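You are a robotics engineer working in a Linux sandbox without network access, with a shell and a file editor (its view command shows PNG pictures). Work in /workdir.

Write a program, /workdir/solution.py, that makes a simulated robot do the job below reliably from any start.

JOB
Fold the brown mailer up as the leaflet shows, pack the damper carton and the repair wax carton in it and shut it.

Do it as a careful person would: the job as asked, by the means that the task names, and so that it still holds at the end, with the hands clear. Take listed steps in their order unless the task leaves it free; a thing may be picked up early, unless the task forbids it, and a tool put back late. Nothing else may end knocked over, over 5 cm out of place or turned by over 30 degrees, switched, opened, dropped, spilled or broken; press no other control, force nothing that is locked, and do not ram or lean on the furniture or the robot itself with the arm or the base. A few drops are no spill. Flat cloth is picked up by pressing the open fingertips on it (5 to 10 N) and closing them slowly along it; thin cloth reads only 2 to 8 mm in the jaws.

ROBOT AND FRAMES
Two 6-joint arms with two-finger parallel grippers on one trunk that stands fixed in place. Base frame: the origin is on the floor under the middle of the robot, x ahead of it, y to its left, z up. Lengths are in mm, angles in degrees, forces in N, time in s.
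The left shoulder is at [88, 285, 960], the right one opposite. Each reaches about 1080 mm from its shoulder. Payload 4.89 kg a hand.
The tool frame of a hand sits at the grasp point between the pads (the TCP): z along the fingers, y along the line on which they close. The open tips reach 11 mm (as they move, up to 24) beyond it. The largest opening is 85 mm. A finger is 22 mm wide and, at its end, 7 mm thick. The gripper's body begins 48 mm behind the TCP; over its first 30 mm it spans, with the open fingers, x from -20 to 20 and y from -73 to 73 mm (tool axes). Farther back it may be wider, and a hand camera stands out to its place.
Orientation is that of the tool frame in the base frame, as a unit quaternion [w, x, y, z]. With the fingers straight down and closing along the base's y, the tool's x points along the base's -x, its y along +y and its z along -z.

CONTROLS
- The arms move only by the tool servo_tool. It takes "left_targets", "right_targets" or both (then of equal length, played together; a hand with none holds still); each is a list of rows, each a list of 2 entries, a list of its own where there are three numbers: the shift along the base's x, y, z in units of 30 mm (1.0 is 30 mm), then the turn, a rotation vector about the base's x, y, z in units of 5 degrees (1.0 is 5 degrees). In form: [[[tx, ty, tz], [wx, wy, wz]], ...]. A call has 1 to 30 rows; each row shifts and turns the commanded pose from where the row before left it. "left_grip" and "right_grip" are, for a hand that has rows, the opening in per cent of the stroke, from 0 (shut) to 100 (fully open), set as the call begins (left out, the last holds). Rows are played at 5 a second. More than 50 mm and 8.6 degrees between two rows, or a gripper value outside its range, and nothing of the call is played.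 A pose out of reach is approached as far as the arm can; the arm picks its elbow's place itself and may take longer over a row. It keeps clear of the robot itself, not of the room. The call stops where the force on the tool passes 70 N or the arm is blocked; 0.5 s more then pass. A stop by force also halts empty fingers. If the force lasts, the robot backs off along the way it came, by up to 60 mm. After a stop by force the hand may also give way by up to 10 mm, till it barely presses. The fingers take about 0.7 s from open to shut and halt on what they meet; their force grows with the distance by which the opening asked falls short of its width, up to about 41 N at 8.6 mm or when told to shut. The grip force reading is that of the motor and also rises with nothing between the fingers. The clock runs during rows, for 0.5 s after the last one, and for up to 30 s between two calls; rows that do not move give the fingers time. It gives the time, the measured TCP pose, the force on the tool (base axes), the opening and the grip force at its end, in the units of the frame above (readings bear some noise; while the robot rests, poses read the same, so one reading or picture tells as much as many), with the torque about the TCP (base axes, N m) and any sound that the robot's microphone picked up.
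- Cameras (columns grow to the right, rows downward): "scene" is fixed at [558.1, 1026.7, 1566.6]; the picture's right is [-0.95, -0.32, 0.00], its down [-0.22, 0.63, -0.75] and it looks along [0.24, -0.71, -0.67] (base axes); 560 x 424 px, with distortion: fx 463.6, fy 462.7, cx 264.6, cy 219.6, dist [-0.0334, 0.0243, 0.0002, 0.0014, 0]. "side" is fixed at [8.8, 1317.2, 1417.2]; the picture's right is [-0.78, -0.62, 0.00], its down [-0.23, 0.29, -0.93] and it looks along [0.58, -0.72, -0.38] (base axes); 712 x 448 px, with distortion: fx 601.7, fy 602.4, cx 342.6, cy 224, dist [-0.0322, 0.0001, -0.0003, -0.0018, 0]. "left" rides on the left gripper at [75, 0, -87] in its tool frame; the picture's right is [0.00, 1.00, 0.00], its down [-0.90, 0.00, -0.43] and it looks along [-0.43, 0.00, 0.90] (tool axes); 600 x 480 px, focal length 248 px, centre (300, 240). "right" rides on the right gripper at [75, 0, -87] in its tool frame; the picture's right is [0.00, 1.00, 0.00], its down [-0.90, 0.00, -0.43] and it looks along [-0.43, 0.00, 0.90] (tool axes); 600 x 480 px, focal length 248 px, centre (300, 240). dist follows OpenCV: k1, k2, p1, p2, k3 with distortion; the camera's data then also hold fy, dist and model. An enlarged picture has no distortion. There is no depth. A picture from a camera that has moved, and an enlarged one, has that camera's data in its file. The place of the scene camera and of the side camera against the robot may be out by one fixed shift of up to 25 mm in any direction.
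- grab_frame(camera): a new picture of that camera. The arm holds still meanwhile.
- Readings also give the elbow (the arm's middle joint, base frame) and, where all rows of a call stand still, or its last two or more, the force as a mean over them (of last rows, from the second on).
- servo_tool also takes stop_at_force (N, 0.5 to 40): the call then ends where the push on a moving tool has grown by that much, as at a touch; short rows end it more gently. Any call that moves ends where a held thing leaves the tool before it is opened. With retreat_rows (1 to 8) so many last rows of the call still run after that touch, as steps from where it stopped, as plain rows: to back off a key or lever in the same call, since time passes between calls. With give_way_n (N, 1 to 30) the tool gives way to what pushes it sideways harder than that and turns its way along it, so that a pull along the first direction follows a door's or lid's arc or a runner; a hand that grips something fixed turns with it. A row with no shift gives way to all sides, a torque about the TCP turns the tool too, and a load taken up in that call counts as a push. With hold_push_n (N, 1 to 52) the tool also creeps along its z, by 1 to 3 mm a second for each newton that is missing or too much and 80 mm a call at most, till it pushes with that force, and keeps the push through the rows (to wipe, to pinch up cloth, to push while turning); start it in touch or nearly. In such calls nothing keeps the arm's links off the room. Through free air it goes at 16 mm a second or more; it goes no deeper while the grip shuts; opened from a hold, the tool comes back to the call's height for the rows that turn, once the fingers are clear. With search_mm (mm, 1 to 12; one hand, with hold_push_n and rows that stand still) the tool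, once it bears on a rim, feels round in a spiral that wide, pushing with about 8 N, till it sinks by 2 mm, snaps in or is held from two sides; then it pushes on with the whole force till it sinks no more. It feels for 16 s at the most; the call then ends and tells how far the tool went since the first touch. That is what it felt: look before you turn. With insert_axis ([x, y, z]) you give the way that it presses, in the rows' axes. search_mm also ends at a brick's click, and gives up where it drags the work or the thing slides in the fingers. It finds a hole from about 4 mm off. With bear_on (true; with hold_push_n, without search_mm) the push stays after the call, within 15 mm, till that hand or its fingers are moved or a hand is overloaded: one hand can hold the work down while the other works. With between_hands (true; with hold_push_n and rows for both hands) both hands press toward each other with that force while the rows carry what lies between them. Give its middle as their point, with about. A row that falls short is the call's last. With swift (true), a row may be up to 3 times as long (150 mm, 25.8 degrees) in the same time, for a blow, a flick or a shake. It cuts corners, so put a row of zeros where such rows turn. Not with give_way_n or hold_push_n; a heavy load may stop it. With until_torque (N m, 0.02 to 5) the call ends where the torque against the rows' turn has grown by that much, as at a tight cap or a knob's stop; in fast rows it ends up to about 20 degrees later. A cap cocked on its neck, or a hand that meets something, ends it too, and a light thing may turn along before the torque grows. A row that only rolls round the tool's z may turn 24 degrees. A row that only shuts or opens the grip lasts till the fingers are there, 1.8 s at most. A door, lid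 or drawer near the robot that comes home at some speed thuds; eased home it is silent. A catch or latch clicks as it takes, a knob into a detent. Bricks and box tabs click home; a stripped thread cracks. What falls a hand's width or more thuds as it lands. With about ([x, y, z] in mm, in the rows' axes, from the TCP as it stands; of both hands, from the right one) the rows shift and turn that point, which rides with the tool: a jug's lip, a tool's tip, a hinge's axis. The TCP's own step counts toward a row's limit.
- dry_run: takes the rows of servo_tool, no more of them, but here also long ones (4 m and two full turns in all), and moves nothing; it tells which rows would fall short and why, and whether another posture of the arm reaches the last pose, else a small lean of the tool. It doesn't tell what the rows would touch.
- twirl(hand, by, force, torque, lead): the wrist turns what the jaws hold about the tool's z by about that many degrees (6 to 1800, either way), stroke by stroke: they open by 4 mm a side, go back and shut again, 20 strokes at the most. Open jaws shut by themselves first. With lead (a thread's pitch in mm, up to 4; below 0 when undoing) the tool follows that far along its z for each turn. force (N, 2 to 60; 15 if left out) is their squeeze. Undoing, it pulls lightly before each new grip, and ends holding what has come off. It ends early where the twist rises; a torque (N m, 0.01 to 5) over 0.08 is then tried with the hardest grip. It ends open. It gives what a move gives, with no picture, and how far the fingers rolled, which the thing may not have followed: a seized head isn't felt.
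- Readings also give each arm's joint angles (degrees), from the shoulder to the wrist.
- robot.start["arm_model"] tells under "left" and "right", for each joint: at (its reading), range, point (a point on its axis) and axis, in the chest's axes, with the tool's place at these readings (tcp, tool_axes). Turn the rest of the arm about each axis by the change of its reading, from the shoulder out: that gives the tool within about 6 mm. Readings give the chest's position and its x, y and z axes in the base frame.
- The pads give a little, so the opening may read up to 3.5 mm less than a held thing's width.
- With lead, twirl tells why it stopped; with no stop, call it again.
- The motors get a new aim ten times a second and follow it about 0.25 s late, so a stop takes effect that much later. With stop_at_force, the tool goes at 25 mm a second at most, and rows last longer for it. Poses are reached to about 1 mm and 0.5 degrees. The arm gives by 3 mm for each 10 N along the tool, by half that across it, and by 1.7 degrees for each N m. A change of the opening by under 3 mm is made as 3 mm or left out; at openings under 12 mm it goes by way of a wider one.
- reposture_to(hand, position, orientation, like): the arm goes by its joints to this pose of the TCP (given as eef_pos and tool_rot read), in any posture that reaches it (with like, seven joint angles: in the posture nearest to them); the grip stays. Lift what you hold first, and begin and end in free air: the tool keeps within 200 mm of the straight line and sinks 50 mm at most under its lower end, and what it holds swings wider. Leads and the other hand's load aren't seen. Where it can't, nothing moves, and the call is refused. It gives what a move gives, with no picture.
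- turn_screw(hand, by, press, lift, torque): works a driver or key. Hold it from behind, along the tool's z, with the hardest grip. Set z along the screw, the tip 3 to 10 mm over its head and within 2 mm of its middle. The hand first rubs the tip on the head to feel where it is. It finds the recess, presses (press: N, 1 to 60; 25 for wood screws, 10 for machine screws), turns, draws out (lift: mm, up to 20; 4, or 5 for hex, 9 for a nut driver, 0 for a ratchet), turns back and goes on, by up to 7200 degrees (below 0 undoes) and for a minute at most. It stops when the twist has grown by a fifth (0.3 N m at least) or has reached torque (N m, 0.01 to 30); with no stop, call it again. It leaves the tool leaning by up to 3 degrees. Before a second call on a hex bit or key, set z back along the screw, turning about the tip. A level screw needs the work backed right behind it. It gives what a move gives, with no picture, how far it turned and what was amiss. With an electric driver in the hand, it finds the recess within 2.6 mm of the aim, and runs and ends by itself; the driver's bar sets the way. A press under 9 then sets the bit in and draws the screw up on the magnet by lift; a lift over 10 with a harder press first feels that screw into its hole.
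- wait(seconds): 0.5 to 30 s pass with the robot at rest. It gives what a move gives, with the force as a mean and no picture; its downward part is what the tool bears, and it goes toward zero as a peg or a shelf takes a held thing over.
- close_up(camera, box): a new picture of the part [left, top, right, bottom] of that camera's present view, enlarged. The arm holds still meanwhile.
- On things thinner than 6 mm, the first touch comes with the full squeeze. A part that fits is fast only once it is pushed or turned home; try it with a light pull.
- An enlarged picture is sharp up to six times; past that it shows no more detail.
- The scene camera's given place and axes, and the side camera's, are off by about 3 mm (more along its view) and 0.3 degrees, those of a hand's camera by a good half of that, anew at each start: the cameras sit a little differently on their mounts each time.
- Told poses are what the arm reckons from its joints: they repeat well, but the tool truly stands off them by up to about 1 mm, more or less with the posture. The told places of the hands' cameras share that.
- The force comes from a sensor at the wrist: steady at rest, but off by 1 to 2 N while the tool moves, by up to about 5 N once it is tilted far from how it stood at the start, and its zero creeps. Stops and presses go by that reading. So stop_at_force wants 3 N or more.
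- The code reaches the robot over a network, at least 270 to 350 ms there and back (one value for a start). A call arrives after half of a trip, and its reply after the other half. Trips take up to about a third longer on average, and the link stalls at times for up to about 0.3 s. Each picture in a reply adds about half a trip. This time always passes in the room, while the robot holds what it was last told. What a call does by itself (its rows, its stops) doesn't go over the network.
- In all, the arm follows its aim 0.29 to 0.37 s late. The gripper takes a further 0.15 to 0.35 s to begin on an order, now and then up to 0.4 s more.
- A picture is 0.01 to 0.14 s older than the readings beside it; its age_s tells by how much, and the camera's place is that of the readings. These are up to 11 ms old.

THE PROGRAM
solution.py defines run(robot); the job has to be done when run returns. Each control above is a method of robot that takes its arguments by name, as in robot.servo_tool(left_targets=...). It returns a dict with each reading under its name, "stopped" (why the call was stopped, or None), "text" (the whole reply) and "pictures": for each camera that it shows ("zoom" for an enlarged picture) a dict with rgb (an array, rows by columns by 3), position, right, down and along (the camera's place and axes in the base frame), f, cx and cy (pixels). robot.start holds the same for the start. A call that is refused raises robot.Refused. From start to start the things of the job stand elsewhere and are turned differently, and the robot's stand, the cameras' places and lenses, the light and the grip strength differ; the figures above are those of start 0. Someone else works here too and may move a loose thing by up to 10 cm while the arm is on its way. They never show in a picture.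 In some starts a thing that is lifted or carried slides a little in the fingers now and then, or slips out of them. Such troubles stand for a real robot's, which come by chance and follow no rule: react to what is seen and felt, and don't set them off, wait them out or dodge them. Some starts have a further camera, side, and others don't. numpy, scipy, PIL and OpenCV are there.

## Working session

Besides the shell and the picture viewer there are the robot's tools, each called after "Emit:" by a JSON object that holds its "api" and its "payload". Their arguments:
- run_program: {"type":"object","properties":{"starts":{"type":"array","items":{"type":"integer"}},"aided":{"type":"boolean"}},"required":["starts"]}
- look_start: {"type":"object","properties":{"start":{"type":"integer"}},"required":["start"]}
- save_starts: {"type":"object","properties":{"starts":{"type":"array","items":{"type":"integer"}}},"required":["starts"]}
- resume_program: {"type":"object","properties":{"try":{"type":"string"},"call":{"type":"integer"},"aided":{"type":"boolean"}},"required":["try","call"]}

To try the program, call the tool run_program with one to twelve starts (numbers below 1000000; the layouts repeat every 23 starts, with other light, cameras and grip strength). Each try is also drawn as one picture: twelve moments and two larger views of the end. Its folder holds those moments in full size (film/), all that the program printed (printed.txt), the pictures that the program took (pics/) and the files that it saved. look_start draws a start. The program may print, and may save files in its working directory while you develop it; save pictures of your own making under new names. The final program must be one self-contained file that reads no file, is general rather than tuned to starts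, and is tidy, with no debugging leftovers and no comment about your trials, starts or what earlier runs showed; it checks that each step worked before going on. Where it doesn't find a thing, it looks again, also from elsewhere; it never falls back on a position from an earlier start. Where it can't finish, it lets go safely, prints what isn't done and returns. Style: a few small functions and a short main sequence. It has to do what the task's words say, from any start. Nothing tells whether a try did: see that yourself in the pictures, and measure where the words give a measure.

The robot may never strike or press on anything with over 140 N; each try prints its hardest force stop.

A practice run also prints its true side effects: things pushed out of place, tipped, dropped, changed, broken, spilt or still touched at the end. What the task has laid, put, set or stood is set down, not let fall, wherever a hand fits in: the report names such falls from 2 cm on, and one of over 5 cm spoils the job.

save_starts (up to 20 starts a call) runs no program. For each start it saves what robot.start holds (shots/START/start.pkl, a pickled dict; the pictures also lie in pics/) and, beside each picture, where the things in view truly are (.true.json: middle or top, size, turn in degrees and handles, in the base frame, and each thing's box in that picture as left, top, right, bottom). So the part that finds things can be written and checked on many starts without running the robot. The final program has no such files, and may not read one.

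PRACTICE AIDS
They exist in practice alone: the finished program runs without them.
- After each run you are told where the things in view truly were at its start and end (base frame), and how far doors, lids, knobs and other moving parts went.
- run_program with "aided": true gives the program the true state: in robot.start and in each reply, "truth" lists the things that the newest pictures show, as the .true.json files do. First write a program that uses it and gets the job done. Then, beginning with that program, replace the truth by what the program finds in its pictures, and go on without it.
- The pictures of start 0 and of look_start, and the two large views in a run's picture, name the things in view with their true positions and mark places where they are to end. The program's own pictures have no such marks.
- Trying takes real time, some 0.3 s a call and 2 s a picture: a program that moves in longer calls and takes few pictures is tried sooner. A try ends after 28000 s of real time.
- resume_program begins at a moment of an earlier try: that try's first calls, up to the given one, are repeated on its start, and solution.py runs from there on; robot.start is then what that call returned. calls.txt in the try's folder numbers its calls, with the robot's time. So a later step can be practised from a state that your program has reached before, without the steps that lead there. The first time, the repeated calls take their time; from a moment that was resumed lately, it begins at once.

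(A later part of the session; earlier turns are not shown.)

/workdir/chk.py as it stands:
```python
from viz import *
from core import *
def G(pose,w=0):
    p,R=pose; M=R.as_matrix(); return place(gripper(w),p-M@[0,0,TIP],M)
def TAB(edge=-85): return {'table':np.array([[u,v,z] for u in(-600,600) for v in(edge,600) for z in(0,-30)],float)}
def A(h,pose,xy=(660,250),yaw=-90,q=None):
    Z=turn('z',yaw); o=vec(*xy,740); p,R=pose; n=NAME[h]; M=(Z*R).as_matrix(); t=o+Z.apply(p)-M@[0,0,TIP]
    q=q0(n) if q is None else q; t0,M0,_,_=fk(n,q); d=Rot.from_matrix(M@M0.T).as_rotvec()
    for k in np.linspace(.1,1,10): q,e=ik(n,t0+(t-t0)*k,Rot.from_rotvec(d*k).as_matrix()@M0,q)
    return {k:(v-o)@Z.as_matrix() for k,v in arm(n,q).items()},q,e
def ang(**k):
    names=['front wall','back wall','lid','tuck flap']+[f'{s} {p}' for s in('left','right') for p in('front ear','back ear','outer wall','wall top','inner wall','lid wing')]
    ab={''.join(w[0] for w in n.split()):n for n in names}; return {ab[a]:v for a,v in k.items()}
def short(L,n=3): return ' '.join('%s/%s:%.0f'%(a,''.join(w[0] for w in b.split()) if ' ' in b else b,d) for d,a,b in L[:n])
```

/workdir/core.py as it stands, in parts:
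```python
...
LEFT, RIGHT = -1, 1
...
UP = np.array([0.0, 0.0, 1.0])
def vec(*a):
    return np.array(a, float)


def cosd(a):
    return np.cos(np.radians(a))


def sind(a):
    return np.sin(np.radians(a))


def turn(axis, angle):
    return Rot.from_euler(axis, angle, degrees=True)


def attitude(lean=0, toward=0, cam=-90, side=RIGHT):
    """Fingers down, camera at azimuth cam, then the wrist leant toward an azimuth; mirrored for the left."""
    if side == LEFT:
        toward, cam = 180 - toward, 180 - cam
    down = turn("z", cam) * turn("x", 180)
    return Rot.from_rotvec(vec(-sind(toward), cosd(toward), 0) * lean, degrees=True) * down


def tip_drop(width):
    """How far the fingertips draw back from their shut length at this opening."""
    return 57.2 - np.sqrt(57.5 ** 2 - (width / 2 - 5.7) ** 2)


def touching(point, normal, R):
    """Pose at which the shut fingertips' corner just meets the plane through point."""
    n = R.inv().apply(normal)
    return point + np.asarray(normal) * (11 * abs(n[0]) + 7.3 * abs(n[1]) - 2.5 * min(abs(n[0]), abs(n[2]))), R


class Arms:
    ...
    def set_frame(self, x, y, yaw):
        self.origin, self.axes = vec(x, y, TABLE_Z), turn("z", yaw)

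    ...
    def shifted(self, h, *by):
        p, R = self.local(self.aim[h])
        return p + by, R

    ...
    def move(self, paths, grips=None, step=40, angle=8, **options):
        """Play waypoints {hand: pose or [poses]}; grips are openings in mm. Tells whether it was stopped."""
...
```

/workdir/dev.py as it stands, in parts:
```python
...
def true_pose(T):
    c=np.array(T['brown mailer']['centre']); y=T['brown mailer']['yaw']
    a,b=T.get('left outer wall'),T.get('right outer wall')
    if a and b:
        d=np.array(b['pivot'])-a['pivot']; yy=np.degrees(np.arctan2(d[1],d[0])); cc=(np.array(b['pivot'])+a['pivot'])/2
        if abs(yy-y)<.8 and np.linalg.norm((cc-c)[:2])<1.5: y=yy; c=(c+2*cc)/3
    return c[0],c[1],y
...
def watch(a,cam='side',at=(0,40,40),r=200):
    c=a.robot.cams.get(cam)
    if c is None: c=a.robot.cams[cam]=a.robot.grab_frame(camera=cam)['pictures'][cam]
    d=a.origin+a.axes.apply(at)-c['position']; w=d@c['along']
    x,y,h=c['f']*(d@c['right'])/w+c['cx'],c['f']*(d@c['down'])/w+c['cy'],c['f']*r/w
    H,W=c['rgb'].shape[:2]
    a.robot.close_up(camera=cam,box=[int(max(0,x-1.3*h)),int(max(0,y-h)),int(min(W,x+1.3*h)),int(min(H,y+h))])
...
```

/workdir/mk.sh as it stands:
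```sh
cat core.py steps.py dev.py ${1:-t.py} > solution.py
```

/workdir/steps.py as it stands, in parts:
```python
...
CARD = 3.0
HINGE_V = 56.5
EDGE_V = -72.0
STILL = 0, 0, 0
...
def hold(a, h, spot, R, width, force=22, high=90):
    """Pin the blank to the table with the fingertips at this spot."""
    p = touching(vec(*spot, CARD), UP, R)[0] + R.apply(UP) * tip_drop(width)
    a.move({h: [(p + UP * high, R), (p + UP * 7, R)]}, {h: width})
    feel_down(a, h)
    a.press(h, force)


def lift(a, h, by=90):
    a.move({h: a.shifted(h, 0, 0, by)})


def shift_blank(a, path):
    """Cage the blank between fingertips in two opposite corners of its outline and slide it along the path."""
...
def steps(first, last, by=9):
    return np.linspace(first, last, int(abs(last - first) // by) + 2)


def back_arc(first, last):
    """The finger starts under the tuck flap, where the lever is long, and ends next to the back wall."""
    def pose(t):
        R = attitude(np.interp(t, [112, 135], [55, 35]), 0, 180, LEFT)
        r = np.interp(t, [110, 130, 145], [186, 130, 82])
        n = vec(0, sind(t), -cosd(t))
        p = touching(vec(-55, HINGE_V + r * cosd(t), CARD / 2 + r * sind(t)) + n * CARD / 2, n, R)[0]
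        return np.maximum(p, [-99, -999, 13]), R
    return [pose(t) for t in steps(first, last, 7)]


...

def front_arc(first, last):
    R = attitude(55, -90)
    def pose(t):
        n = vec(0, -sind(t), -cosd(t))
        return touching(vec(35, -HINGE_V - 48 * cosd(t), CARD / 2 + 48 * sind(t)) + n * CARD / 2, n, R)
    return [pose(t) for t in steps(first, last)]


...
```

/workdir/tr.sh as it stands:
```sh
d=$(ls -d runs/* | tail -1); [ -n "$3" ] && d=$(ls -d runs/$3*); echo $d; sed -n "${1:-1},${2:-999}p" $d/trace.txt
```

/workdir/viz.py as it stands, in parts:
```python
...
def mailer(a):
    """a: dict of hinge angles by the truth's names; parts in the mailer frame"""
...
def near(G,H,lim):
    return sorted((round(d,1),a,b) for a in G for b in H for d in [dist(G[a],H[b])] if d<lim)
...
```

Emit:
{"api": "run_program", "payload": {"starts": [9], "aided": true}}

```text
start 9: the program ran to its end; ended at 163 s after 59 calls; force stops 0; side effects: none; picture: runs/016_start9/film.png
truly, at the start (base frame, mm): brown mailer middle [709.0, 235.0, 741.0], turned -90.0 degrees; damper carton middle [816.0, -109.0, 761.0], turned 84.0 degrees; brown mailer inside top [713.0, 235.0, 743.0], turned -90.0 degrees; repair wax carton middle [737.0, -101.0, 760.0], turned 84.0 degrees; brown mailer left front ear middle [622.0, 350.0, 741.0], turned to -0.0 degrees (shut 90.0, open 0.0); brown mailer front wall middle [621.0, 235.0, 741.0], turned to 0.0 degrees (shut 90.0, open 0.0); brown mailer left outer wall middle [708.0, 360.0, 741.0], turned to -0.0 degrees (shut 90.0, open 0.0); brown mailer left wall top middle [708.0, 395.0, 741.0], turned to 0.0 degrees (shut 90.0, open 0.0); brown mailer left inner wall middle [708.0, 429.0,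 741.0], turned to 0.0 degrees (shut 90.0, open 0.0); brown mailer right front ear middle [622.0, 120.0, 741.0], turned to -0.0 degrees (shut 90.0, open 0.0); brown mailer left back ear middle [795.0, 350.0, 741.0], turned to 0.0 degrees (shut 90.0, open 0.0); brown mailer back wall middle [797.0, 235.0, 741.0], turned to -0.0 degrees (shut 90.0, open 0.0); brown mailer right outer wall middle [709.0, 110.0, 741.0], turned to -0.0 degrees (shut 90.0, open 0.0); brown mailer right wall top middle [709.0, 75.0, 741.0], turned to 0.0 degrees (shut 90.0, open 0.0); brown mailer right back ear middle [796.0, 120.0, 741.0], turned to 0.0 degrees (shut 90.0, open 0.0); brown mailer right inner wall middle [709.0, 41.0, 741.0], turned to 0.0 degrees (shut 90.0, open 0.0)
truly, at the end (base frame, mm): brown mailer middle [665.0, 198.0, 784.0], turned -178.0 degrees; damper carton middle [816.0, -109.0, 761.0], turned 84.0 degrees; brown mailer inside top [665.0, 195.0, 782.0], turned -178.0 degrees; repair wax carton middle [737.0, -104.0, 760.0], turned 85.0 degrees; brown mailer lid middle [671.0, 44.0, 758.0], turned to -1.8 degrees (shut 90.0, open 0.0); brown mailer back wall middle [668.0, 130.0, 746.0], turned to 57.6 degrees (shut 90.0, open 0.0); brown mailer right lid wing middle [566.0, 40.0, 757.0], turned to -1.4 degrees (shut 90.0, open 0.0); brown mailer tuck flap middle [674.0, -38.0, 768.0], turned to 1.4 degrees (shut 90.0, open 0.0); brown mailer right back ear middle [553.0, 127.0, 746.0], turned to 0.5 degrees (shut 90.0, open 0.0); brown mailer front wall middle [663.0, 256.0, 850.0], turned to -0.2 degrees (shut 90.0, open 0.0); brown mailer left lid wing middle [776.0, 48.0, 758.0], turned to 0.3 degrees (shut 90.0, open 0.0); brown mailer left back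 ear middle [783.0, 136.0, 747.0], turned to -0.0 degrees (shut 90.0, open 0.0); brown mailer right front ear middle [549.0, 246.0, 853.0], turned to 13.6 degrees (shut 90.0, open 0.0); brown mailer right outer wall middle [540.0, 197.0, 781.0], turned to -8.0 degrees (shut 90.0, open 0.0); brown mailer left outer wall middle [790.0, 203.0, 785.0], turned to 0.2 degrees (shut 90.0, open 0.0); brown mailer right wall top middle [506.0, 199.0, 777.0], turned to -0.2 degrees (shut 90.0, open 0.0)
truly, parts that move: brown mailer left front ear turns from 90 (shut) to 0 (open) degrees: -0 at the start, -0 to 0.5 on the way, 0.5 at the end; brown mailer front wall turns from 90 (shut) to 0 (open) degrees: 0 at the start, -3.6 to 0.1 on the way, -0.2 at the end; brown mailer left outer wall turns from 90 (shut) to 0 (open) degrees: -0 at the start, -0.7 to 0.3 on the way, 0.2 at the end; brown mailer left wall top turns from 90 (shut) to 0 (open) degrees: 0 at the start, -0.2 to 0 on the way, 0 at the end; brown mailer left inner wall turns from 90 (shut) to 0 (open) degrees: 0 at the start, 0 to 0 on the way, 0 at the end; brown mailer right front ear turns from 90 (shut) to 0 (open) degrees: -0 at the start, -0 to 13.6 on the way, 13.6 at the end; brown mailer left back ear turns from 90 (shut) to 0 (open) degrees: 0 at the start, -2.3 to 0 on the way, -0 at the end; brown mailer back wall turns from 90 (shut) to 0 (open) degrees: -0 at the start, -1 to 107.2 on the way, 57.6 at the end
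```

```bash
cd /workdir && ./tr.sh 4
```

```text
runs/016_start9
4 shift_blank L(-175,7,0)F1,2,3 R(126,-131,0)F2,1,2 M=-25,-59,2y1t0
5 shift_blank L(-153,72,80) R(154,-73,80) M=0,3,2y1t0
6 watch M=0,0,2y-0t0
7 fold_back_wa L(-160,273,17)F-1,-1,3 R(20,-96,0)w85 
8 fold_back_wa R(20,-96,-15)w85F0,0,2 fw=-3 M=0,-3,18y-0t12
9 fold_back_wa L(-55,242,16)F-1,1,1 fw=-4 bw=-1 M=11,-15,15y-2t13
10 fold_back_wa R(20,-96,20)w85 fw=-1 bw=0 M=11,-14,7y-2t5
11 hold R(20,-1,4)w85 
12 feel_down R(20,-1,-2)w85F0,-1,2 fw=0 bw=6 l=4 M=11,-14,2y-2t0
13 hold R(20,-1,-2)w86F5,-4,23 M=11,-14,1y-2t0
14 fold_back_wa L(-60,10,186)F-15,1,4 R(20,0,-1)w86F4,-1,23 bw=98 row=1 tf=-3 l=9 M=13,-12,3y-3t1
15 fold_back_wa L(-54,198,123) R(20,0,-2)w86F2,1,21 bw=43 tf=1 l=1 M=14,-12,1y-4t0
16 fold_back_wa R(20,-21,45)w85 M=14,-14,1y-4t0
17 hold R(167,0,2)w85 
18 feel_down R(167,0,-6)w85F0,0,2 row=0 M=14,-14,2y-4t0
19 hold R(167,-1,-8)w86F0,-5,22 
20 fold_back_wa L(-54,-10,55)F-1,-1,4 R(170,2,-9)w87F9,-3,23 rfe=1 lbe=-2 rbe=-2 tf=-1 l=42 M=28,21,2y-14t0
21 fold_back_wa L(-53,130,174) R(170,2,-9)w87F8,-3,23 lbe=-1 bw=107 rbe=2 l=23 rlw=3 M=27,20,2y-13t0
22 fold_back_wa L(-183,130,174) R(170,2,-9)w87F7,-1,22 
23 lift R(167,0,56)w85 bw=72 rbe=1 l=18 rlw=2 M=25,-1,1y-25t0 !stopped in row 3 (right hand): the held thing left the tool; the commanded pose is now the measured one
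24 lift R(166,-1,76)w85 bw=71 M=24,-1,2y-25t0
25 watch 
26 fold_front_w L(-149,-20,171) R(120,-151,100)w3 bw=63 l=15 rlw=3 M=44,-2,63y-86t28
27 hold L(-75,23,16) bw=64 l=14 rlw=0 M=49,-2,54y-90t23
28 feel_down L(-75,24,4)F-1,1,1 M=49,-2,54y-89t23
29 hold L(-75,24,4)F0,-6,31 M=49,-3,54y-89t23
30 fold_front_w L(-74,23,4)F1,-7,31 R(34,-107,-24)F0,-3,1 fw=-1 low=-1 rfe=14 bw=82 row=-20 rbe=-3 l=-40 rlw=-5 M=49,-12,41y-106t31 !the right forearm leant on something, up to 7 N | stopped in row 9 (right hand): the held thing left the tool; the commanded pose is now the measured 
31 fold_front_w L(-74,23,4)F2,-6,30 R(35,-106,-25)F-2,-4,4 bw=83 row=-22 rbe=-5 rlw=-6 M=49,-11,41y-106t31 !the right forearm leant on something, up to 7 N
32 fold_front_w L(-74,23,4)F2,-7,31 R(35,-14,25) fw=0 low=0 bw=60 row=-8 rbe=-1 l=-25 rlw=-2 M=52,24,2y-95t1 !the right forearm leant on something, up to 7 N
33 fold_front_w L(-74,23,4)F2,-7,31 R(36,-110,99) 
34 fold_front_w L(-95,3,101) 
35 hold L(-168,0,2)w85 
36 feel_down L(-168,0,-9)w85 
37 hold L(-168,1,-9)w86F2,-5,23 
38 fold_ears L(-168,1,-9)w86F3,-4,23 R(118,86,21)F1,0,1 bw=59 M=63,23,33y-95t34
39 fold_ears L(-168,1,-9)w86F2,-5,23 R(56,37,21) bw=60 l=-24 M=51,23,2y-95t1
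40 fold_ears L(-168,1,-9)w86F1,-5,23 R(117,27,20) bw=59 l=-23 M=62,22,34y-95t35
41 fold_ears L(-168,1,-9)w86F2,-4,23 R(137,27,90) 
42 fold_ears L(-168,1,-9)w86F3,-4,23 R(117,-87,20) 
43 fold_ears L(-168,1,-9)w86F2,-4,23 R(56,-34,20) bw=60 rlw=-1 M=50,22,2y-95t1
44 fold_ears L(-168,1,-9)w86F2,-4,22 R(118,-26,21) M=55,19,12y-93t11
45 fold_ears L(-168,1,-9)w86F1,-4,23 R(138,-27,90) M=55,18,2y-93t0
46 lift L(-168,0,73)w85 
47 hold R(168,2,0)w85F1,0,4 bw=58 tf=3 l=8 M=67,14,48y-89t56
48 feel_down R(168,1,-2)w85F0,0,3 lbe=0 rbe=0 tf=4 l=10 M=69,14,49y-89t58
49 hold R(168,2,-3)w86F2,-5,21 tf=8 M=69,14,50y-89t58
50 fold_ears L(-118,84,21) R(168,2,-3)w86F3,-4,22 rep:364,79,20 y173 t0 l=9
51 fold_ears L(-56,35,21) R(168,2,-3)w86F1,-2,22 
52 fold_ears L(-116,25,21) R(168,2,-3)w86F1,-3,21 
53 fold_ears L(-136,26,90) R(168,2,-3)w86F1,-2,21 rep:365,79,20 y174 t0 
54 fold_ears L(-116,-88,20) R(168,2,-3)w86F1,-3,21 
55 fold_ears L(-55,-36,20) R(168,2,-3)w86F1,-2,21 
56 fold_ears L(-118,-28,20) R(168,2,-3)w86F1,-2,21 rep:366,79,20 y174 t0 
57 fold_ears L(-138,-28,90) R(168,2,-3)w86F2,-1,21 
58 lift R(168,1,76)w85 tf=1 l=-2 M=62,14,44y-89t49
59 watch 
```

```bash
cd /workdir && cat > /tmp/a.py <<'E'
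import sys; sys.path.insert(0,'/workdir')
from chk import *
def pose(t,r,az,lean=55,u=-55):
    R=attitude(lean,az,az+180,LEFT); n=vec(0,sind(t),-cosd(t))
    return touching(vec(u,56.5+r*cosd(t),1.5+r*sind(t))+n*1.5,n,R)
for az in(25,40):
  print('az',az)
  R=attitude(55,az,az+180,LEFT)
  for tilt in(10,13,17):
    m=mailer({}); Q=turn('x',tilt); m={k:Q.apply(v-[0,-72,0])+[0,-72,0] for k,v in m.items()}
    for p in((-85,262,13),(-58,243,13)):
        g=G((vec(*p),R)); print('  tilt',tilt,p,short(near(g,{**m,**TAB()},14),4))
  for t,r in((15,186),(30,186),(50,186),(70,186),(90,186),(110,186),(70,140),(80,120),(85,100),(100,92),(120,92),(150,92)):
    p=pose(t,r,az); g=G(p); a,q,e=A(LEFT,p,(700,270))
    print('  ',t,r,short([x for x in near({**g,**a},mailer(ang(bw=t)),14) if not(x[1][:3] in('pad','fol') and x[2] in('lid','tuck flap'))],4),q.round(),e.round())
E
python3 /tmp/a.py
```

```text
az 25
  tilt 10 (-85, 262, 13) pad+/table:4 pad-/table:4 fol+/table:10 fol-/table:10
  tilt 10 (-58, 243, 13) lnk-/tf:4 pad+/table:4 pad-/table:4 lnk+/tf:6
  tilt 13 (-85, 262, 13) pad+/table:4 pad-/table:4 fol+/table:10 fol-/table:10
  tilt 13 (-58, 243, 13) pad+/table:4 pad-/table:4 fol+/table:10 fol-/table:10
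  tilt 17 (-85, 262, 13) pad+/table:4 pad-/table:4 fol+/table:10 fol-/table:10
  tilt 17 (-58, 243, 13) pad+/table:4 pad-/table:4 fol+/table:10 fol-/table:10
   15 186 w3/liw:0 lnk-/tf:6 cpl-/tf:9 w3/lwt:11 [-19. 112.   2. -66.  41.  32.] 734.0
   30 186 w3/liw:0 lnk-/tf:3 w3/lwt:7 cpl-/tf:10 [-19. 112.   2. -66.  43.  35.] 742.0
   50 186 lnk-/tf:6 lnk+/tf:9 [-15. 110.   2.  -6.  50.  37.] 506.0
   70 186 lnk+/tf:8 lnk-/tf:14 [-16.  68.  19.  45.  52.  34.] 0.0
   90 186 lnk+/tf:11 [-17.  52.  48.  57.  52.  33.] 0.0
   110 186  [-18.  42.  67.  65.  53.  31.] 0.0
   70 140 cpl+/llw:0 fol+/llw:0 lnk+/lid:2 lnk+/tf:3 [-16.  64.  34.  55.  52.  34.] 0.0
   80 120 cpl+/llw:0 lnk+/lid:1 lnk+/llw:1 fol+/llw:3 [-16.  59.  46.  61.  52.  33.] 0.0
   85 100 cpl+/llw:0 lnk+/lid:4 lnk+/llw:4 fol+/llw:4 [-17.  58.  51.  65.  52.  33.] 0.0
   100 92 cpl+/llw:0 fol+/llw:6 cpl+/lid:10 pad+/llw:11 [-17.  54.  59.  69.  53.  32.] 0.0
   120 92 fol+/llw:7 cpl+/llw:8 pad+/llw:11 [-18.  50.  68.  74.  53.  32.] 0.0
   150 92 fol+/llw:10 pad+/llw:11 [-19.  48.  77.  80.  54.  31.] 0.0
az 40
  tilt 10 (-85, 262, 13) pad+/table:4 pad-/table:4 fol+/table:10 fol-/table:10
  tilt 10 (-58, 243, 13) lnk-/tf:2 lnk+/tf:4 pad+/table:4 pad-/table:4
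  tilt 13 (-85, 262, 13) pad+/table:4 pad-/table:4 fol+/table:10 fol-/table:10
  tilt 13 (-58, 243, 13) pad+/table:4 pad-/table:4 fol+/table:10 fol-/table:10
  tilt 17 (-85, 262, 13) pad+/table:4 pad-/table:4 fol+/table:10 fol-/table:10
  tilt 17 (-58, 243, 13) pad+/table:4 pad-/table:4 fol+/table:10 fol-/table:10
   15 186 w3/liw:0 lnk-/tf:1 cpl-/tf:8 lnk+/tf:11 [-20. 112.   2. -66.  46.  19.] 705.0
   30 186 w3/liw:0 lnk-/tf:2 cpl-/tf:9 lnk+/tf:9 [-20. 112.   2. -66.  47.  20.] 702.0
   50 186 w3/liw:0 lnk+/tf:7 lnk-/tf:8 w3/lwt:9 [-19. 112.   2. -66.  50.  21.] 699.0
   70 186 w3/liw:0 w3/lwt:0 w3/low:1 lnk+/tf:9 [-17. 112.   2. -66.  54.  24.] 700.0
   90 186  [-14.  64.  25.  40.  61.  23.] 0.0
   110 186  [-15.  50.  53.  53.  62.  22.] 0.0
   70 140 lnk+/tf:4 lnk+/lid:6 fol+/llw:6 cpl+/llw:9 [-13.  98.   2.   7.  60.  24.] 297.0
   80 120 cpl+/llw:0 lnk+/lid:7 lnk+/llw:8 fol+/llw:9 [-14.  72.  19.  42.  61.  23.] 0.0
   85 100 cpl+/llw:0 fol+/llw:10 lnk+/lid:10 lnk+/llw:10 [-14.  68.  29.  48.  61.  23.] 0.0
   100 92 fol+/llw:10 cpl+/llw:11 [-14.  62.  42.  55.  61.  22.] 0.0
   120 92 fol+/llw:9 pad+/llw:13 [-15.  57.  54.  61.  62.  22.] 0.0
   150 92 fol+/llw:11 pad+/llw:13 [-15.  54.  65.  69.  62.  22.] 0.0
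```

```bash
cd /workdir && cat > /tmp/a.py <<'E'
import sys; sys.path.insert(0,'/workdir')
from chk import *
def att(az,lean=50): return attitude(lean,az,-90+az,LEFT)
def pose(t,r,az,u=-58):
    R=att(az); n=vec(0,sind(t),-cosd(t))
    return touching(vec(u,56.5+r*cosd(t),1.5+r*sind(t))+n*1.5,n,R)
for az in(0,10):
  print('az',az)
  R=att(az)
  for tilt in(0,11,14,18):
    m=mailer({}); Q=turn('x',tilt); m={k:Q.apply(v-[0,-50,0])+[0,-50,0] for k,v in m.items()}
    for p in((-105,255,10),(-60,246,10))[:1+(tilt>0)]:
        g=G((vec(*p),R)); print('  tilt',tilt,p,short(near(g,{**m,**TAB()},14),5),A(LEFT,(vec(*p),R),(685,270))[1].round())
  for t,r in((15,188),(30,188),(50,188),(70,188),(100,188),(70,140),(80,120),(85,100),(100,92),(120,92),(150,92)):
    p=pose(t,r,az+np.interp(t,[40,75],[0,18-az])); g=G(p); a,q,e=A(LEFT,p,(685,270))
    print('  ',t,r,short([x for x in near({**g,**a},mailer(ang(bw=t)),14) if not(x[1][:3] in('pad','fol') and x[2] in('lid','tuck flap'))],4),q.round(),e.round())
E
python3 /tmp/a.py
```

```text
az 0
  tilt 0 (-105, 255, 10) pad+/table:4 fol+/table:5 pad-/table:10 [-19.  76.  29.  84.  44. -28.]
  tilt 11 (-105, 255, 10) pad+/table:4 fol+/table:5 pad-/table:10 [-19.  76.  29.  84.  44. -28.]
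  tilt 11 (-60, 246, 10) cpl-/tf:0 pad+/table:4 fol+/table:5 lnk-/lid:6 lnk-/tf:9 [-16.  72.  38.  92.  43. -24.]
  tilt 14 (-105, 255, 10) pad+/table:4 fol+/table:5 pad-/table:10 [-19.  76.  29.  84.  44. -28.]
  tilt 14 (-60, 246, 10) cpl-/tf:1 pad+/table:4 fol+/table:5 pad-/table:10 cpl-/lid:12 [-16.  72.  38.  92.  43. -24.]
  tilt 18 (-105, 255, 10) pad+/table:4 fol+/table:5 pad-/table:10 [-19.  76.  29.  84.  44. -28.]
  tilt 18 (-60, 246, 10) pad+/table:4 fol+/table:5 cpl-/tf:6 cam/llw:8 pad-/table:10 [-16.  72.  38.  92.  43. -24.]
   15 188  [-16.  69.  40.  91.  43. -24.] 0.0
   30 188 lnk-/tf:13 [-16.  63.  45.  90.  43. -25.] 0.0
   50 188 lnk-/tf:8 cpl-/tf:12 [-17.  57.  48.  81.  45. -32.] 0.0
   70 188 lnk-/tf:9 cpl-/tf:12 [-17.  53.  48.  69.  50. -44.] 0.0
   100 188  [-19.  39.  71.  74.  52. -49.] 0.0
   70 140 cpl-/tf:0 lnk+/llw:0 pad-/llw:0 lnk-/lid:1 [-17.  52.  56.  76.  50. -45.] 0.0
   80 120 cpl-/llw:0 cpl-/lid:0 cpl-/tf:0 lnk-/llw:0 [-17.  50.  61.  77.  51. -48.] 0.0
   85 100 cpl-/llw:0 cpl-/lid:0 lnk-/llw:0 lnk+/llw:2 [-18.  50.  65.  80.  51. -48.] 0.0
   100 92 lnk-/llw:5 lnk-/lid:6 lnk+/llw:6 pad+/llw:7 [-18.  47.  72.  84.  52. -49.] 0.0
   120 92 fol+/llw:8 pad+/llw:8 lnk+/llw:12 pad-/llw:12 [-19.  43.  80.  87.  52. -50.] 0.0
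   150 92 fol+/llw:7 pad+/llw:10 [-20.  42.  88.  94.  53. -51.] 0.0
az 10
  tilt 0 (-105, 255, 10) pad+/table:4 fol+/table:5 pad-/table:10 [-18.  95.   2.  54.  47. -39.]
  tilt 11 (-105, 255, 10) pad+/table:4 fol+/table:5 pad-/table:10 [-18.  95.   2.  54.  47. -39.]
  tilt 11 (-60, 246, 10) cpl-/tf:0 pad+/table:4 fol+/table:5 pad-/table:10 lnk-/lid:11 [-15.  85.  10.  67.  46. -36.]
  tilt 14 (-105, 255, 10) pad+/table:4 fol+/table:5 pad-/table:10 [-18.  95.   2.  54.  47. -39.]
  tilt 14 (-60, 246, 10) cpl-/tf:1 pad+/table:4 fol+/table:5 pad-/table:10 [-15.  85.  10.  67.  46. -36.]
  tilt 18 (-105, 255, 10) pad+/table:4 fol+/table:5 pad-/table:10 [-18.  95.   2.  54.  47. -39.]
  tilt 18 (-60, 246, 10) pad+/table:4 fol+/table:5 cpl-/tf:7 pad-/table:10 [-15.  85.  10.  67.  46. -36.]
   15 188  [-15.  80.  16.  69.  46. -36.] 0.0
   30 188 lnk-/tf:10 [-16.  72.  25.  70.  46. -37.] 0.0
   50 188 lnk-/tf:7 cpl-/tf:12 [-16.  63.  36.  69.  48. -40.] 0.0
   70 188 lnk-/tf:9 cpl-/tf:12 [-17.  54.  46.  67.  50. -46.] 0.0
   100 188  [-19.  39.  71.  74.  52. -49.] 0.0
   70 140 cpl-/tf:0 lnk+/llw:0 pad-/llw:0 lnk-/lid:1 [-17.  53.  54.  74.  50. -46.] 0.0
   80 120 cpl-/llw:0 cpl-/lid:0 cpl-/tf:0 lnk-/llw:0 [-17.  50.  61.  77.  51. -48.] 0.0
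   85 100 cpl-/llw:0 cpl-/lid:0 lnk-/llw:0 lnk+/llw:2 [-18.  50.  65.  80.  51. -48.] 0.0
   100 92 lnk-/llw:5 lnk-/lid:6 lnk+/llw:6 pad+/llw:7 [-18.  47.  72.  84.  52. -49.] 0.0
   120 92 fol+/llw:8 pad+/llw:8 lnk+/llw:12 pad-/llw:12 [-19.  43.  80.  87.  52. -50.] 0.0
   150 92 fol+/llw:7 pad+/llw:10 [-20.  42.  88.  94.  53. -51.] 0.0
```

```bash
cd /workdir && python3 - <<'E'
s=open('steps.py').read()
i,j=s.index("def back_arc"),s.index("def front_arc")
s=s[:i]+'''def back_arc(first, last, r):
    def pose(t):
        away = np.interp(t, [40, 80], [-3, 18])
        n = vec(0, sind(t), -cosd(t))
        spot = vec(-58, HINGE_V + r * cosd(t), CARD / 2 + r * sind(t))
        return touching(spot + n * CARD / 2, n, attitude(50, away, away - 90, LEFT))
    return [pose(t) for t in steps(first, last)]


def fold_back_wall(a):
    """Tip the blank on the table's edge, slip a finger under the lid and swing the back wall over."""
    R = back_arc(0, 0, 0)[0][1]
    rock = attitude(20, -90)
    spot = vec(20, EDGE_V - 28, CARD + 4) + rock.apply(UP) * tip_drop(85)
    a.move({LEFT: [(vec(-115, 255, z), R) for z in (100, 10)], RIGHT: [(spot + UP * z, rock) for z in (70, 5)]},
           {LEFT: 0, RIGHT: 85})
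    a.move({RIGHT: (spot - UP * 13, rock)}, step=4)
    a.move({LEFT: (vec(-60, 246, 10), R)}, step=20)
    a.move({RIGHT: (spot + UP * 25, rock)}, step=8)
    hold(a, RIGHT, (20, 0), attitude(35, -90), 85, force=28, high=35)
    a.move({LEFT: back_arc(12, 104, 188)}, step=30)
    a.move({LEFT: back_arc(104, 40, 188)}, step=30)
    a.move({RIGHT: a.shifted(RIGHT, 0, -20, 60)})
    hold(a, RIGHT, (172, 5), attitude(20, 0, 0), 85, force=32, high=60)
    a.move({LEFT: back_arc(40, 100, 188) + back_arc(100, 152, 92)}, step=20)
    a.move({LEFT: back_arc(152, 80, 92)}, step=20)
    a.move({LEFT: a.shifted(LEFT, -120, 30, 50)})
    lift(a, RIGHT)


'''+s[j:]
s=s.replace("EDGE_V = -72.0","EDGE_V = -50.0")
open('steps.py','w').write(s)
E
cat > t.py <<'E'
def main(a,r):
    p=true_pose(r.T); a.set_frame(*p)
    shift_blank(a,[p,(575-EDGE_V,260,-90)]); a.set_frame(*true_pose(r.T))
    watch(a,'scene',(0,60,90),150)
    fold_back_wall(a)
    watch(a,'side',(0,0,0),150)
E
./mk.sh
```

```text
(no output)
```

Emit:
{"api": "run_program", "payload": {"starts": [9], "aided": true}}

```text
start 9: the program ran to its end; ended at 58 s after 24 calls; force stops 0; side effects: none; picture: runs/017_start9/film.png
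truly, at the start (base frame, mm): brown mailer middle [709.0, 235.0, 741.0], turned -90.0 degrees; damper carton middle [816.0, -109.0, 761.0], turned 84.0 degrees; brown mailer inside top [713.0, 235.0, 743.0], turned -90.0 degrees; repair wax carton middle [737.0, -101.0, 760.0], turned 84.0 degrees; brown mailer left front ear middle [622.0, 350.0, 741.0], turned to -0.0 degrees (shut 90.0, open 0.0); brown mailer front wall middle [621.0, 235.0, 741.0], turned to 0.0 degrees (shut 90.0, open 0.0); brown mailer left outer wall middle [708.0, 360.0, 741.0], turned to -0.0 degrees (shut 90.0, open 0.0); brown mailer left wall top middle [708.0, 395.0, 741.0], turned to 0.0 degrees (shut 90.0, open 0.0); brown mailer left inner wall middle [708.0, 429.0, 741.0], turned to 0.0 degrees (shut 90.0, open 0.0); brown mailer right front ear middle [622.0, 120.0, 741.0], turned to -0.0 degrees (shut 90.0, open 0.0); brown mailer left back ear middle [795.0, 350.0, 741.0], turned to 0.0 degrees (shut 90.0, open 0.0); brown mailer back wall middle [797.0, 235.0, 741.0], turned to -0.0 degrees (shut 90.0, open 0.0); brown mailer right outer wall middle [709.0, 110.0, 741.0], turned to -0.0 degrees (shut 90.0, open 0.0); brown mailer right wall top middle [709.0, 75.0, 741.0], turned to 0.0 degrees (shut 90.0, open 0.0); brown mailer right back ear middle [796.0, 120.0, 741.0], turned to 0.0 degrees (shut 90.0, open 0.0); brown mailer right inner wall middle [709.0, 41.0, 741.0], turned to 0.0 degrees (shut 90.0, open 0.0)
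truly, at the end (base frame, mm): brown mailer middle [620.0, 260.0, 742.0], turned -89.0 degrees; damper carton middle [816.0, -109.0, 761.0], turned 84.0 degrees; brown mailer inside top [624.0, 260.0, 743.0], turned -89.0 degrees; repair wax carton middle [737.0, -101.0, 760.0], turned 84.0 degrees; brown mailer right wall top middle [624.0, 100.0, 742.0], turned to -0.4 degrees (shut 90.0, open 0.0); brown mailer right inner wall middle [625.0, 66.0, 741.0], turned to 0.4 degrees (shut 90.0, open 0.0); brown mailer right back ear middle [691.0, 147.0, 770.0], turned to -0.8 degrees (shut 90.0, open 0.0); brown mailer right outer wall middle [623.0, 135.0, 742.0], turned to 0.0 degrees (shut 90.0, open 0.0); brown mailer left lid wing middle [709.0, 367.0, 854.0], turned to 0.0 degrees (shut 90.0, open 0.0); brown mailer right lid wing middle [715.0, 157.0, 854.0], turned to 0.0 degrees (shut 90.0, open 0.0); brown mailer right front ear middle [537.0, 143.0, 741.0], turned to 0.3 degrees (shut 90.0, open 0.0); brown mailer left back ear middle [685.0, 377.0, 770.0], turned to -0.8 degrees (shut 90.0, open 0.0); brown mailer back wall middle [688.0, 262.0, 771.0], turned to 69.2 degrees (shut 90.0, open 0.0); brown mailer lid middle [712.0, 262.0, 854.0], turned to 7.3 degrees (shut 90.0, open 0.0); brown mailer tuck flap middle [731.0, 263.0, 934.0], turned to 1.2 degrees (shut 90.0, open 0.0); brown mailer left inner wall middle [615.0, 454.0, 742.0], turned to -0.0 degrees (shut 90.0, open 0.0)
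truly, parts that move: brown mailer left front ear turns from 90 (shut) to 0 (open) degrees: -0 at the start, -0 to -0 on the way, 0 at the end; brown mailer front wall turns from 90 (shut) to 0 (open) degrees: 0 at the start, -3 to 0 on the way, -1.4 at the end; brown mailer left outer wall turns from 90 (shut) to 0 (open) degrees: -0 at the start, -0 to -0 on the way, 0 at the end; brown mailer left wall top turns from 90 (shut) to 0 (open) degrees: 0 at the start, 0 to 0 on the way, 0 at the end; brown mailer left inner wall turns from 90 (shut) to 0 (open) degrees: 0 at the start, 0 to 0 on the way, -0 at the end; brown mailer right front ear turns from 90 (shut) to 0 (open) degrees: -0 at the start, -0 to 0.3 on the way, 0.3 at the end; brown mailer left back ear turns from 90 (shut) to 0 (open) degrees: 0 at the start, -4.2 to 0 on the way, -0.8 at the end; brown mailer back wall turns from 90 (shut) to 0 (open) degrees: -0 at the start, -0.6 to 139.3 on the way, 69.2 at the end
```

```bash
cd /workdir && ./tr.sh 4
```

```text
runs/017_start9
4 shift_blank L(-176,-15,0)F0,2,2 R(125,-153,-1) M=-26,-80,2y1t0
5 shift_blank L(-154,72,81) R(154,-73,81) M=-1,3,2y1t0
6 watch M=0,0,2y-1t0
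7 fold_back_wa L(-115,256,11) R(20,-74,0)w85 
8 fold_back_wa R(20,-73,-18)w85F0,0,2 fw=-3 M=1,-3,17y-1t17
9 fold_back_wa L(-60,246,11) R(20,-74,-18)w85F-1,-1,2 bw=-1 M=1,-3,16y-1t17
10 fold_back_wa R(21,-74,20)w85 fw=-1 bw=0 M=2,-1,8y-2t7
11 hold R(21,8,4)w85 M=3,-1,7y-2t7
12 feel_down R(21,8,-1)w85 bw=5 l=5 M=3,-1,2y-3t1
13 hold R(20,8,-2)w86F6,-4,29 bw=7 M=3,-1,1y-3t0
14 fold_back_wa L(-58,22,187) R(20,8,-2)w86F5,-3,28 bw=98 tf=1 l=9 M=3,0,1y-3t0
15 fold_back_wa L(-58,209,114) R(20,8,-2)w86F4,-3,28 bw=45 l=1
16 fold_back_wa R(20,-12,42)w85 M=3,-1,1y-3t0
17 hold R(168,5,1)w85 
18 feel_down R(168,5,-6)w85F1,0,2 M=3,-1,2y-3t0
19 hold R(167,3,-8)w86F4,-10,32 
20 fold_back_wa L(-58,-20,56)F1,3,6 R(167,4,-8)w86F2,-7,31 lbe=-4 bw=139 rbe=-4 l=22 M=0,-8,2y-1t0
21 fold_back_wa L(-58,85,91) R(167,4,-8)w86F2,-8,32 lbe=-1 bw=75 rbe=-1 l=8
22 fold_back_wa L(-178,115,141) R(167,4,-8)w86F4,-9,32 bw=69
23 lift R(167,5,67)w85 l=7
24 watch 
```

```bash
cd /workdir && cat > t.py <<'E'
def main(a,r):
    a.set_frame(*true_pose(r.T))
    a.move({LEFT: back_arc(40, 100, 188) + back_arc(100, 110, 52)}, step=20)
    for t in (120,135,145,155,165):
        a.move({LEFT: back_arc(100, t, 52)}, step=10)
        a.move({LEFT: back_arc(t, 55, 52)[:-3]}, step=10)
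        a.move({LEFT: a.shifted(LEFT,0,35,0)})
    a.move({LEFT: a.shifted(LEFT, -120, 30, 50)})
    lift(a, RIGHT)
    a.set_frame(*true_pose(r.T))
    watch(a,'side',(0,0,0),150)
    R = front_arc(40, 40)[0][1]
    a.move({LEFT: [(vec(-230, -20, 170), attitude(25, -35, -90, LEFT)),(vec(-110, 0, 110), attitude(25, -35, -90, LEFT))],
            RIGHT: (vec(170, -120, 100), R)}, {LEFT: 0, RIGHT: 0})
    hold(a, LEFT, (-76, 24), attitude(25, -35, -90, LEFT), 0, force=35)
    a.move({RIGHT: [(vec(35, -150, 20), R), (vec(35, -140, -26), R), (vec(35, -104, -26), R)]}, step=25)
    for t in (100,120,135,145,155,165):
        a.move({RIGHT: front_arc(40, t)}, step=10)
        a.move({RIGHT: front_arc(t, 40)}, step=12)
E
./mk.sh
```

```text
(no output)
```

Emit:
{"api": "resume_program", "payload": {"try": "runs/017_start9", "call": 19, "aided": true}}

```text
start 9: the program ran to its end; ended at 150 s after 38 calls; force stops 0; side effects: sm mailer is still touched; picture: runs/018_start9/film.png
truly, at the start (base frame, mm): brown mailer middle [709.0, 235.0, 741.0], turned -90.0 degrees; damper carton middle [816.0, -109.0, 761.0], turned 84.0 degrees; brown mailer inside top [713.0, 235.0, 743.0], turned -90.0 degrees; repair wax carton middle [737.0, -101.0, 760.0], turned 84.0 degrees; brown mailer left front ear middle [622.0, 350.0, 741.0], turned to -0.0 degrees (shut 90.0, open 0.0); brown mailer front wall middle [621.0, 235.0, 741.0], turned to 0.0 degrees (shut 90.0, open 0.0); brown mailer left outer wall middle [708.0, 360.0, 741.0], turned to -0.0 degrees (shut 90.0, open 0.0); brown mailer left wall top middle [708.0, 395.0, 741.0], turned to 0.0 degrees (shut 90.0, open 0.0); brown mailer left inner wall middle [708.0, 429.0, 741.0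], turned to 0.0 degrees (shut 90.0, open 0.0); brown mailer right front ear middle [622.0, 120.0, 741.0], turned to -0.0 degrees (shut 90.0, open 0.0); brown mailer left back ear middle [795.0, 350.0, 741.0], turned to 0.0 degrees (shut 90.0, open 0.0); brown mailer back wall middle [797.0, 235.0, 741.0], turned to -0.0 degrees (shut 90.0, open 0.0); brown mailer right outer wall middle [709.0, 110.0, 741.0], turned to -0.0 degrees (shut 90.0, open 0.0); brown mailer right wall top middle [709.0, 75.0, 741.0], turned to 0.0 degrees (shut 90.0, open 0.0); brown mailer right back ear middle [796.0, 120.0, 741.0], turned to 0.0 degrees (shut 90.0, open 0.0); brown mailer right inner wall middle [709.0, 41.0, 741.0], turned to 0.0 degrees (shut 90.0, open 0.0)
truly, at the end (base frame, mm): brown mailer middle [617.0, 261.0, 741.0], turned -84.0 degrees; damper carton middle [816.0, -109.0, 761.0], turned 84.0 degrees; brown mailer inside top [620.0, 262.0, 743.0], turned -84.0 degrees; repair wax carton middle [737.0, -101.0, 760.0], turned 84.0 degrees; brown mailer left outer wall middle [604.0, 386.0, 742.0], turned to 0.0 degrees (shut 90.0, open 0.0); brown mailer left back ear middle [670.0, 382.0, 771.0], turned to -0.6 degrees (shut 90.0, open 0.0); brown mailer front wall middle [556.0, 256.0, 772.0], turned to 82.9 degrees (shut 90.0, open 0.0); brown mailer left wall top middle [601.0, 421.0, 742.0], turned to -0.0 degrees (shut 90.0, open 0.0); brown mailer left front ear middle [540.0, 369.0, 771.0], turned to -12.5 degrees (shut 90.0, open 0.0); brown mailer back wall middle [681.0, 268.0, 772.0], turned to 74.6 degrees (shut 90.0, open 0.0); brown mailer right front ear middle [562.0, 141.0, 771.0], turned to -12.5 degrees (shut 90.0, open 0.0); brown mailer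 left inner wall middle [598.0, 455.0, 742.0], turned to -0.0 degrees (shut 90.0, open 0.0); brown mailer left lid wing middle [693.0, 375.0, 856.0], turned to 0.0 degrees (shut 90.0, open 0.0); brown mailer lid middle [703.0, 270.0, 855.0], turned to 1.0 degrees (shut 90.0, open 0.0); brown mailer right outer wall middle [629.0, 137.0, 742.0], turned to 0.2 degrees (shut 90.0, open 0.0); brown mailer right wall top middle [632.0, 102.0, 742.0], turned to -0.3 degrees (shut 90.0, open 0.0)
truly, parts that move: brown mailer left front ear turns from 90 (shut) to 0 (open) degrees: -0 at the start, -23.4 to -0 on the way, -12.5 at the end; brown mailer front wall turns from 90 (shut) to 0 (open) degrees: 0 at the start, -3 to 146.1 on the way, 82.9 at the end; brown mailer left outer wall turns from 90 (shut) to 0 (open) degrees: -0 at the start, -0 to 0.7 on the way, 0 at the end; brown mailer left wall top turns from 90 (shut) to 0 (open) degrees: 0 at the start, 0 to 0 on the way, -0 at the end; brown mailer left inner wall turns from 90 (shut) to 0 (open) degrees: 0 at the start, 0 to 0 on the way, -0 at the end; brown mailer right front ear turns from 90 (shut) to 0 (open) degrees: -0 at the start, -23.4 to 0.3 on the way, -12.5 at the end; brown mailer left back ear turns from 90 (shut) to 0 (open) degrees: 0 at the start, -6.1 to 0 on the way, -0.6 at the end; brown mailer back wall turns from 90 (shut) to 0 (open) degrees: -0 at the start, -0.6 to 140.9 on the way, 74.6 at the end
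```

```bash
cd /workdir && ./tr.sh | sed 's/ R(1[67][0-9][^ ]*//; s/ L(-7[0-9],2[^ ]*//'
```

```text
runs/018_start9
1 main L(-58,50,54)F-2,2,1 dam:364,195,21 y175 t0 rep:357,116,20 y175 t0 tf=1 l=1 bw=102 fw=-1 M=-2,-5,2y2t0
2 main L(-58,41,52)F-1,1,1 bw=100 M=-3,-14,2y5t0
3 main L(-58,80,50) bw=74
4 main L(-58,115,50) bw=63
5 main L(-58,28,47)F0,3,3 bw=115
6 main L(-58,78,51) bw=75
7 main L(-58,113,51) bw=64
8 main L(-58,20,41)F0,1,4 bw=127
9 main L(-58,80,50) bw=74
10 main L(-58,115,50) bw=63
11 main L(-58,15,35)F2,3,7 rbe=-2 lbe=-2 bw=137
12 main L(-58,79,51) rbe=-1 lbe=-1 bw=75
13 main L(-59,114,50) bw=69
14 main L(-59,13,32)F4,7,24 rbe=-6 lbe=-6 bw=141 M=-3,-14,1y5t0
15 main L(-59,79,51) rbe=-1 lbe=-1 bw=75 M=-3,-14,2y5t0
16 main L(-59,114,50) 
17 main L(-179,143,101) 
18 lift  !stopped in row 3 (right hand): the held thing left the tool; the commanded pose is now the measured one
19 lift 
20 watch M=0,0,2y-0t0
21 watch 
22 main L(-111,0,109) 
23 hold 
24 feel_down M=0,0,1y-0t0
25 hold 
26 main R(35,-105,-26) 
27 main R(35,-55,52)F-1,-4,-1 fw=97 low=1 M=0,1,1y1t0
28 main R(35,-102,24) fw=49
29 main R(35,-35,46)F-2,-4,1 fw=117
30 main R(35,-101,23) fw=60
31 main R(35,-25,40)F0,-4,4 fw=129
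32 main R(35,-101,23) fw=67
33 main R(35,-22,36)F2,-7,6 rfe=-4 fw=137 low=0 lfe=-4 M=0,2,1y1t0
34 main R(35,-101,24) rfe=-1 fw=74 lfe=-1
35 main R(35,-19,34)F4,-11,12 rfe=-13 fw=142 lfe=-13
36 main R(35,-101,23) rfe=-4 fw=79 lfe=-4
37 main R(35,-16,32)F3,-13,19 rfe=-23 fw=146 lfe=-23 M=0,3,1y2t0
38 main R(35,-101,24) rfe=-12 fw=83 lfe=-12 M=0,4,1y2t0
```

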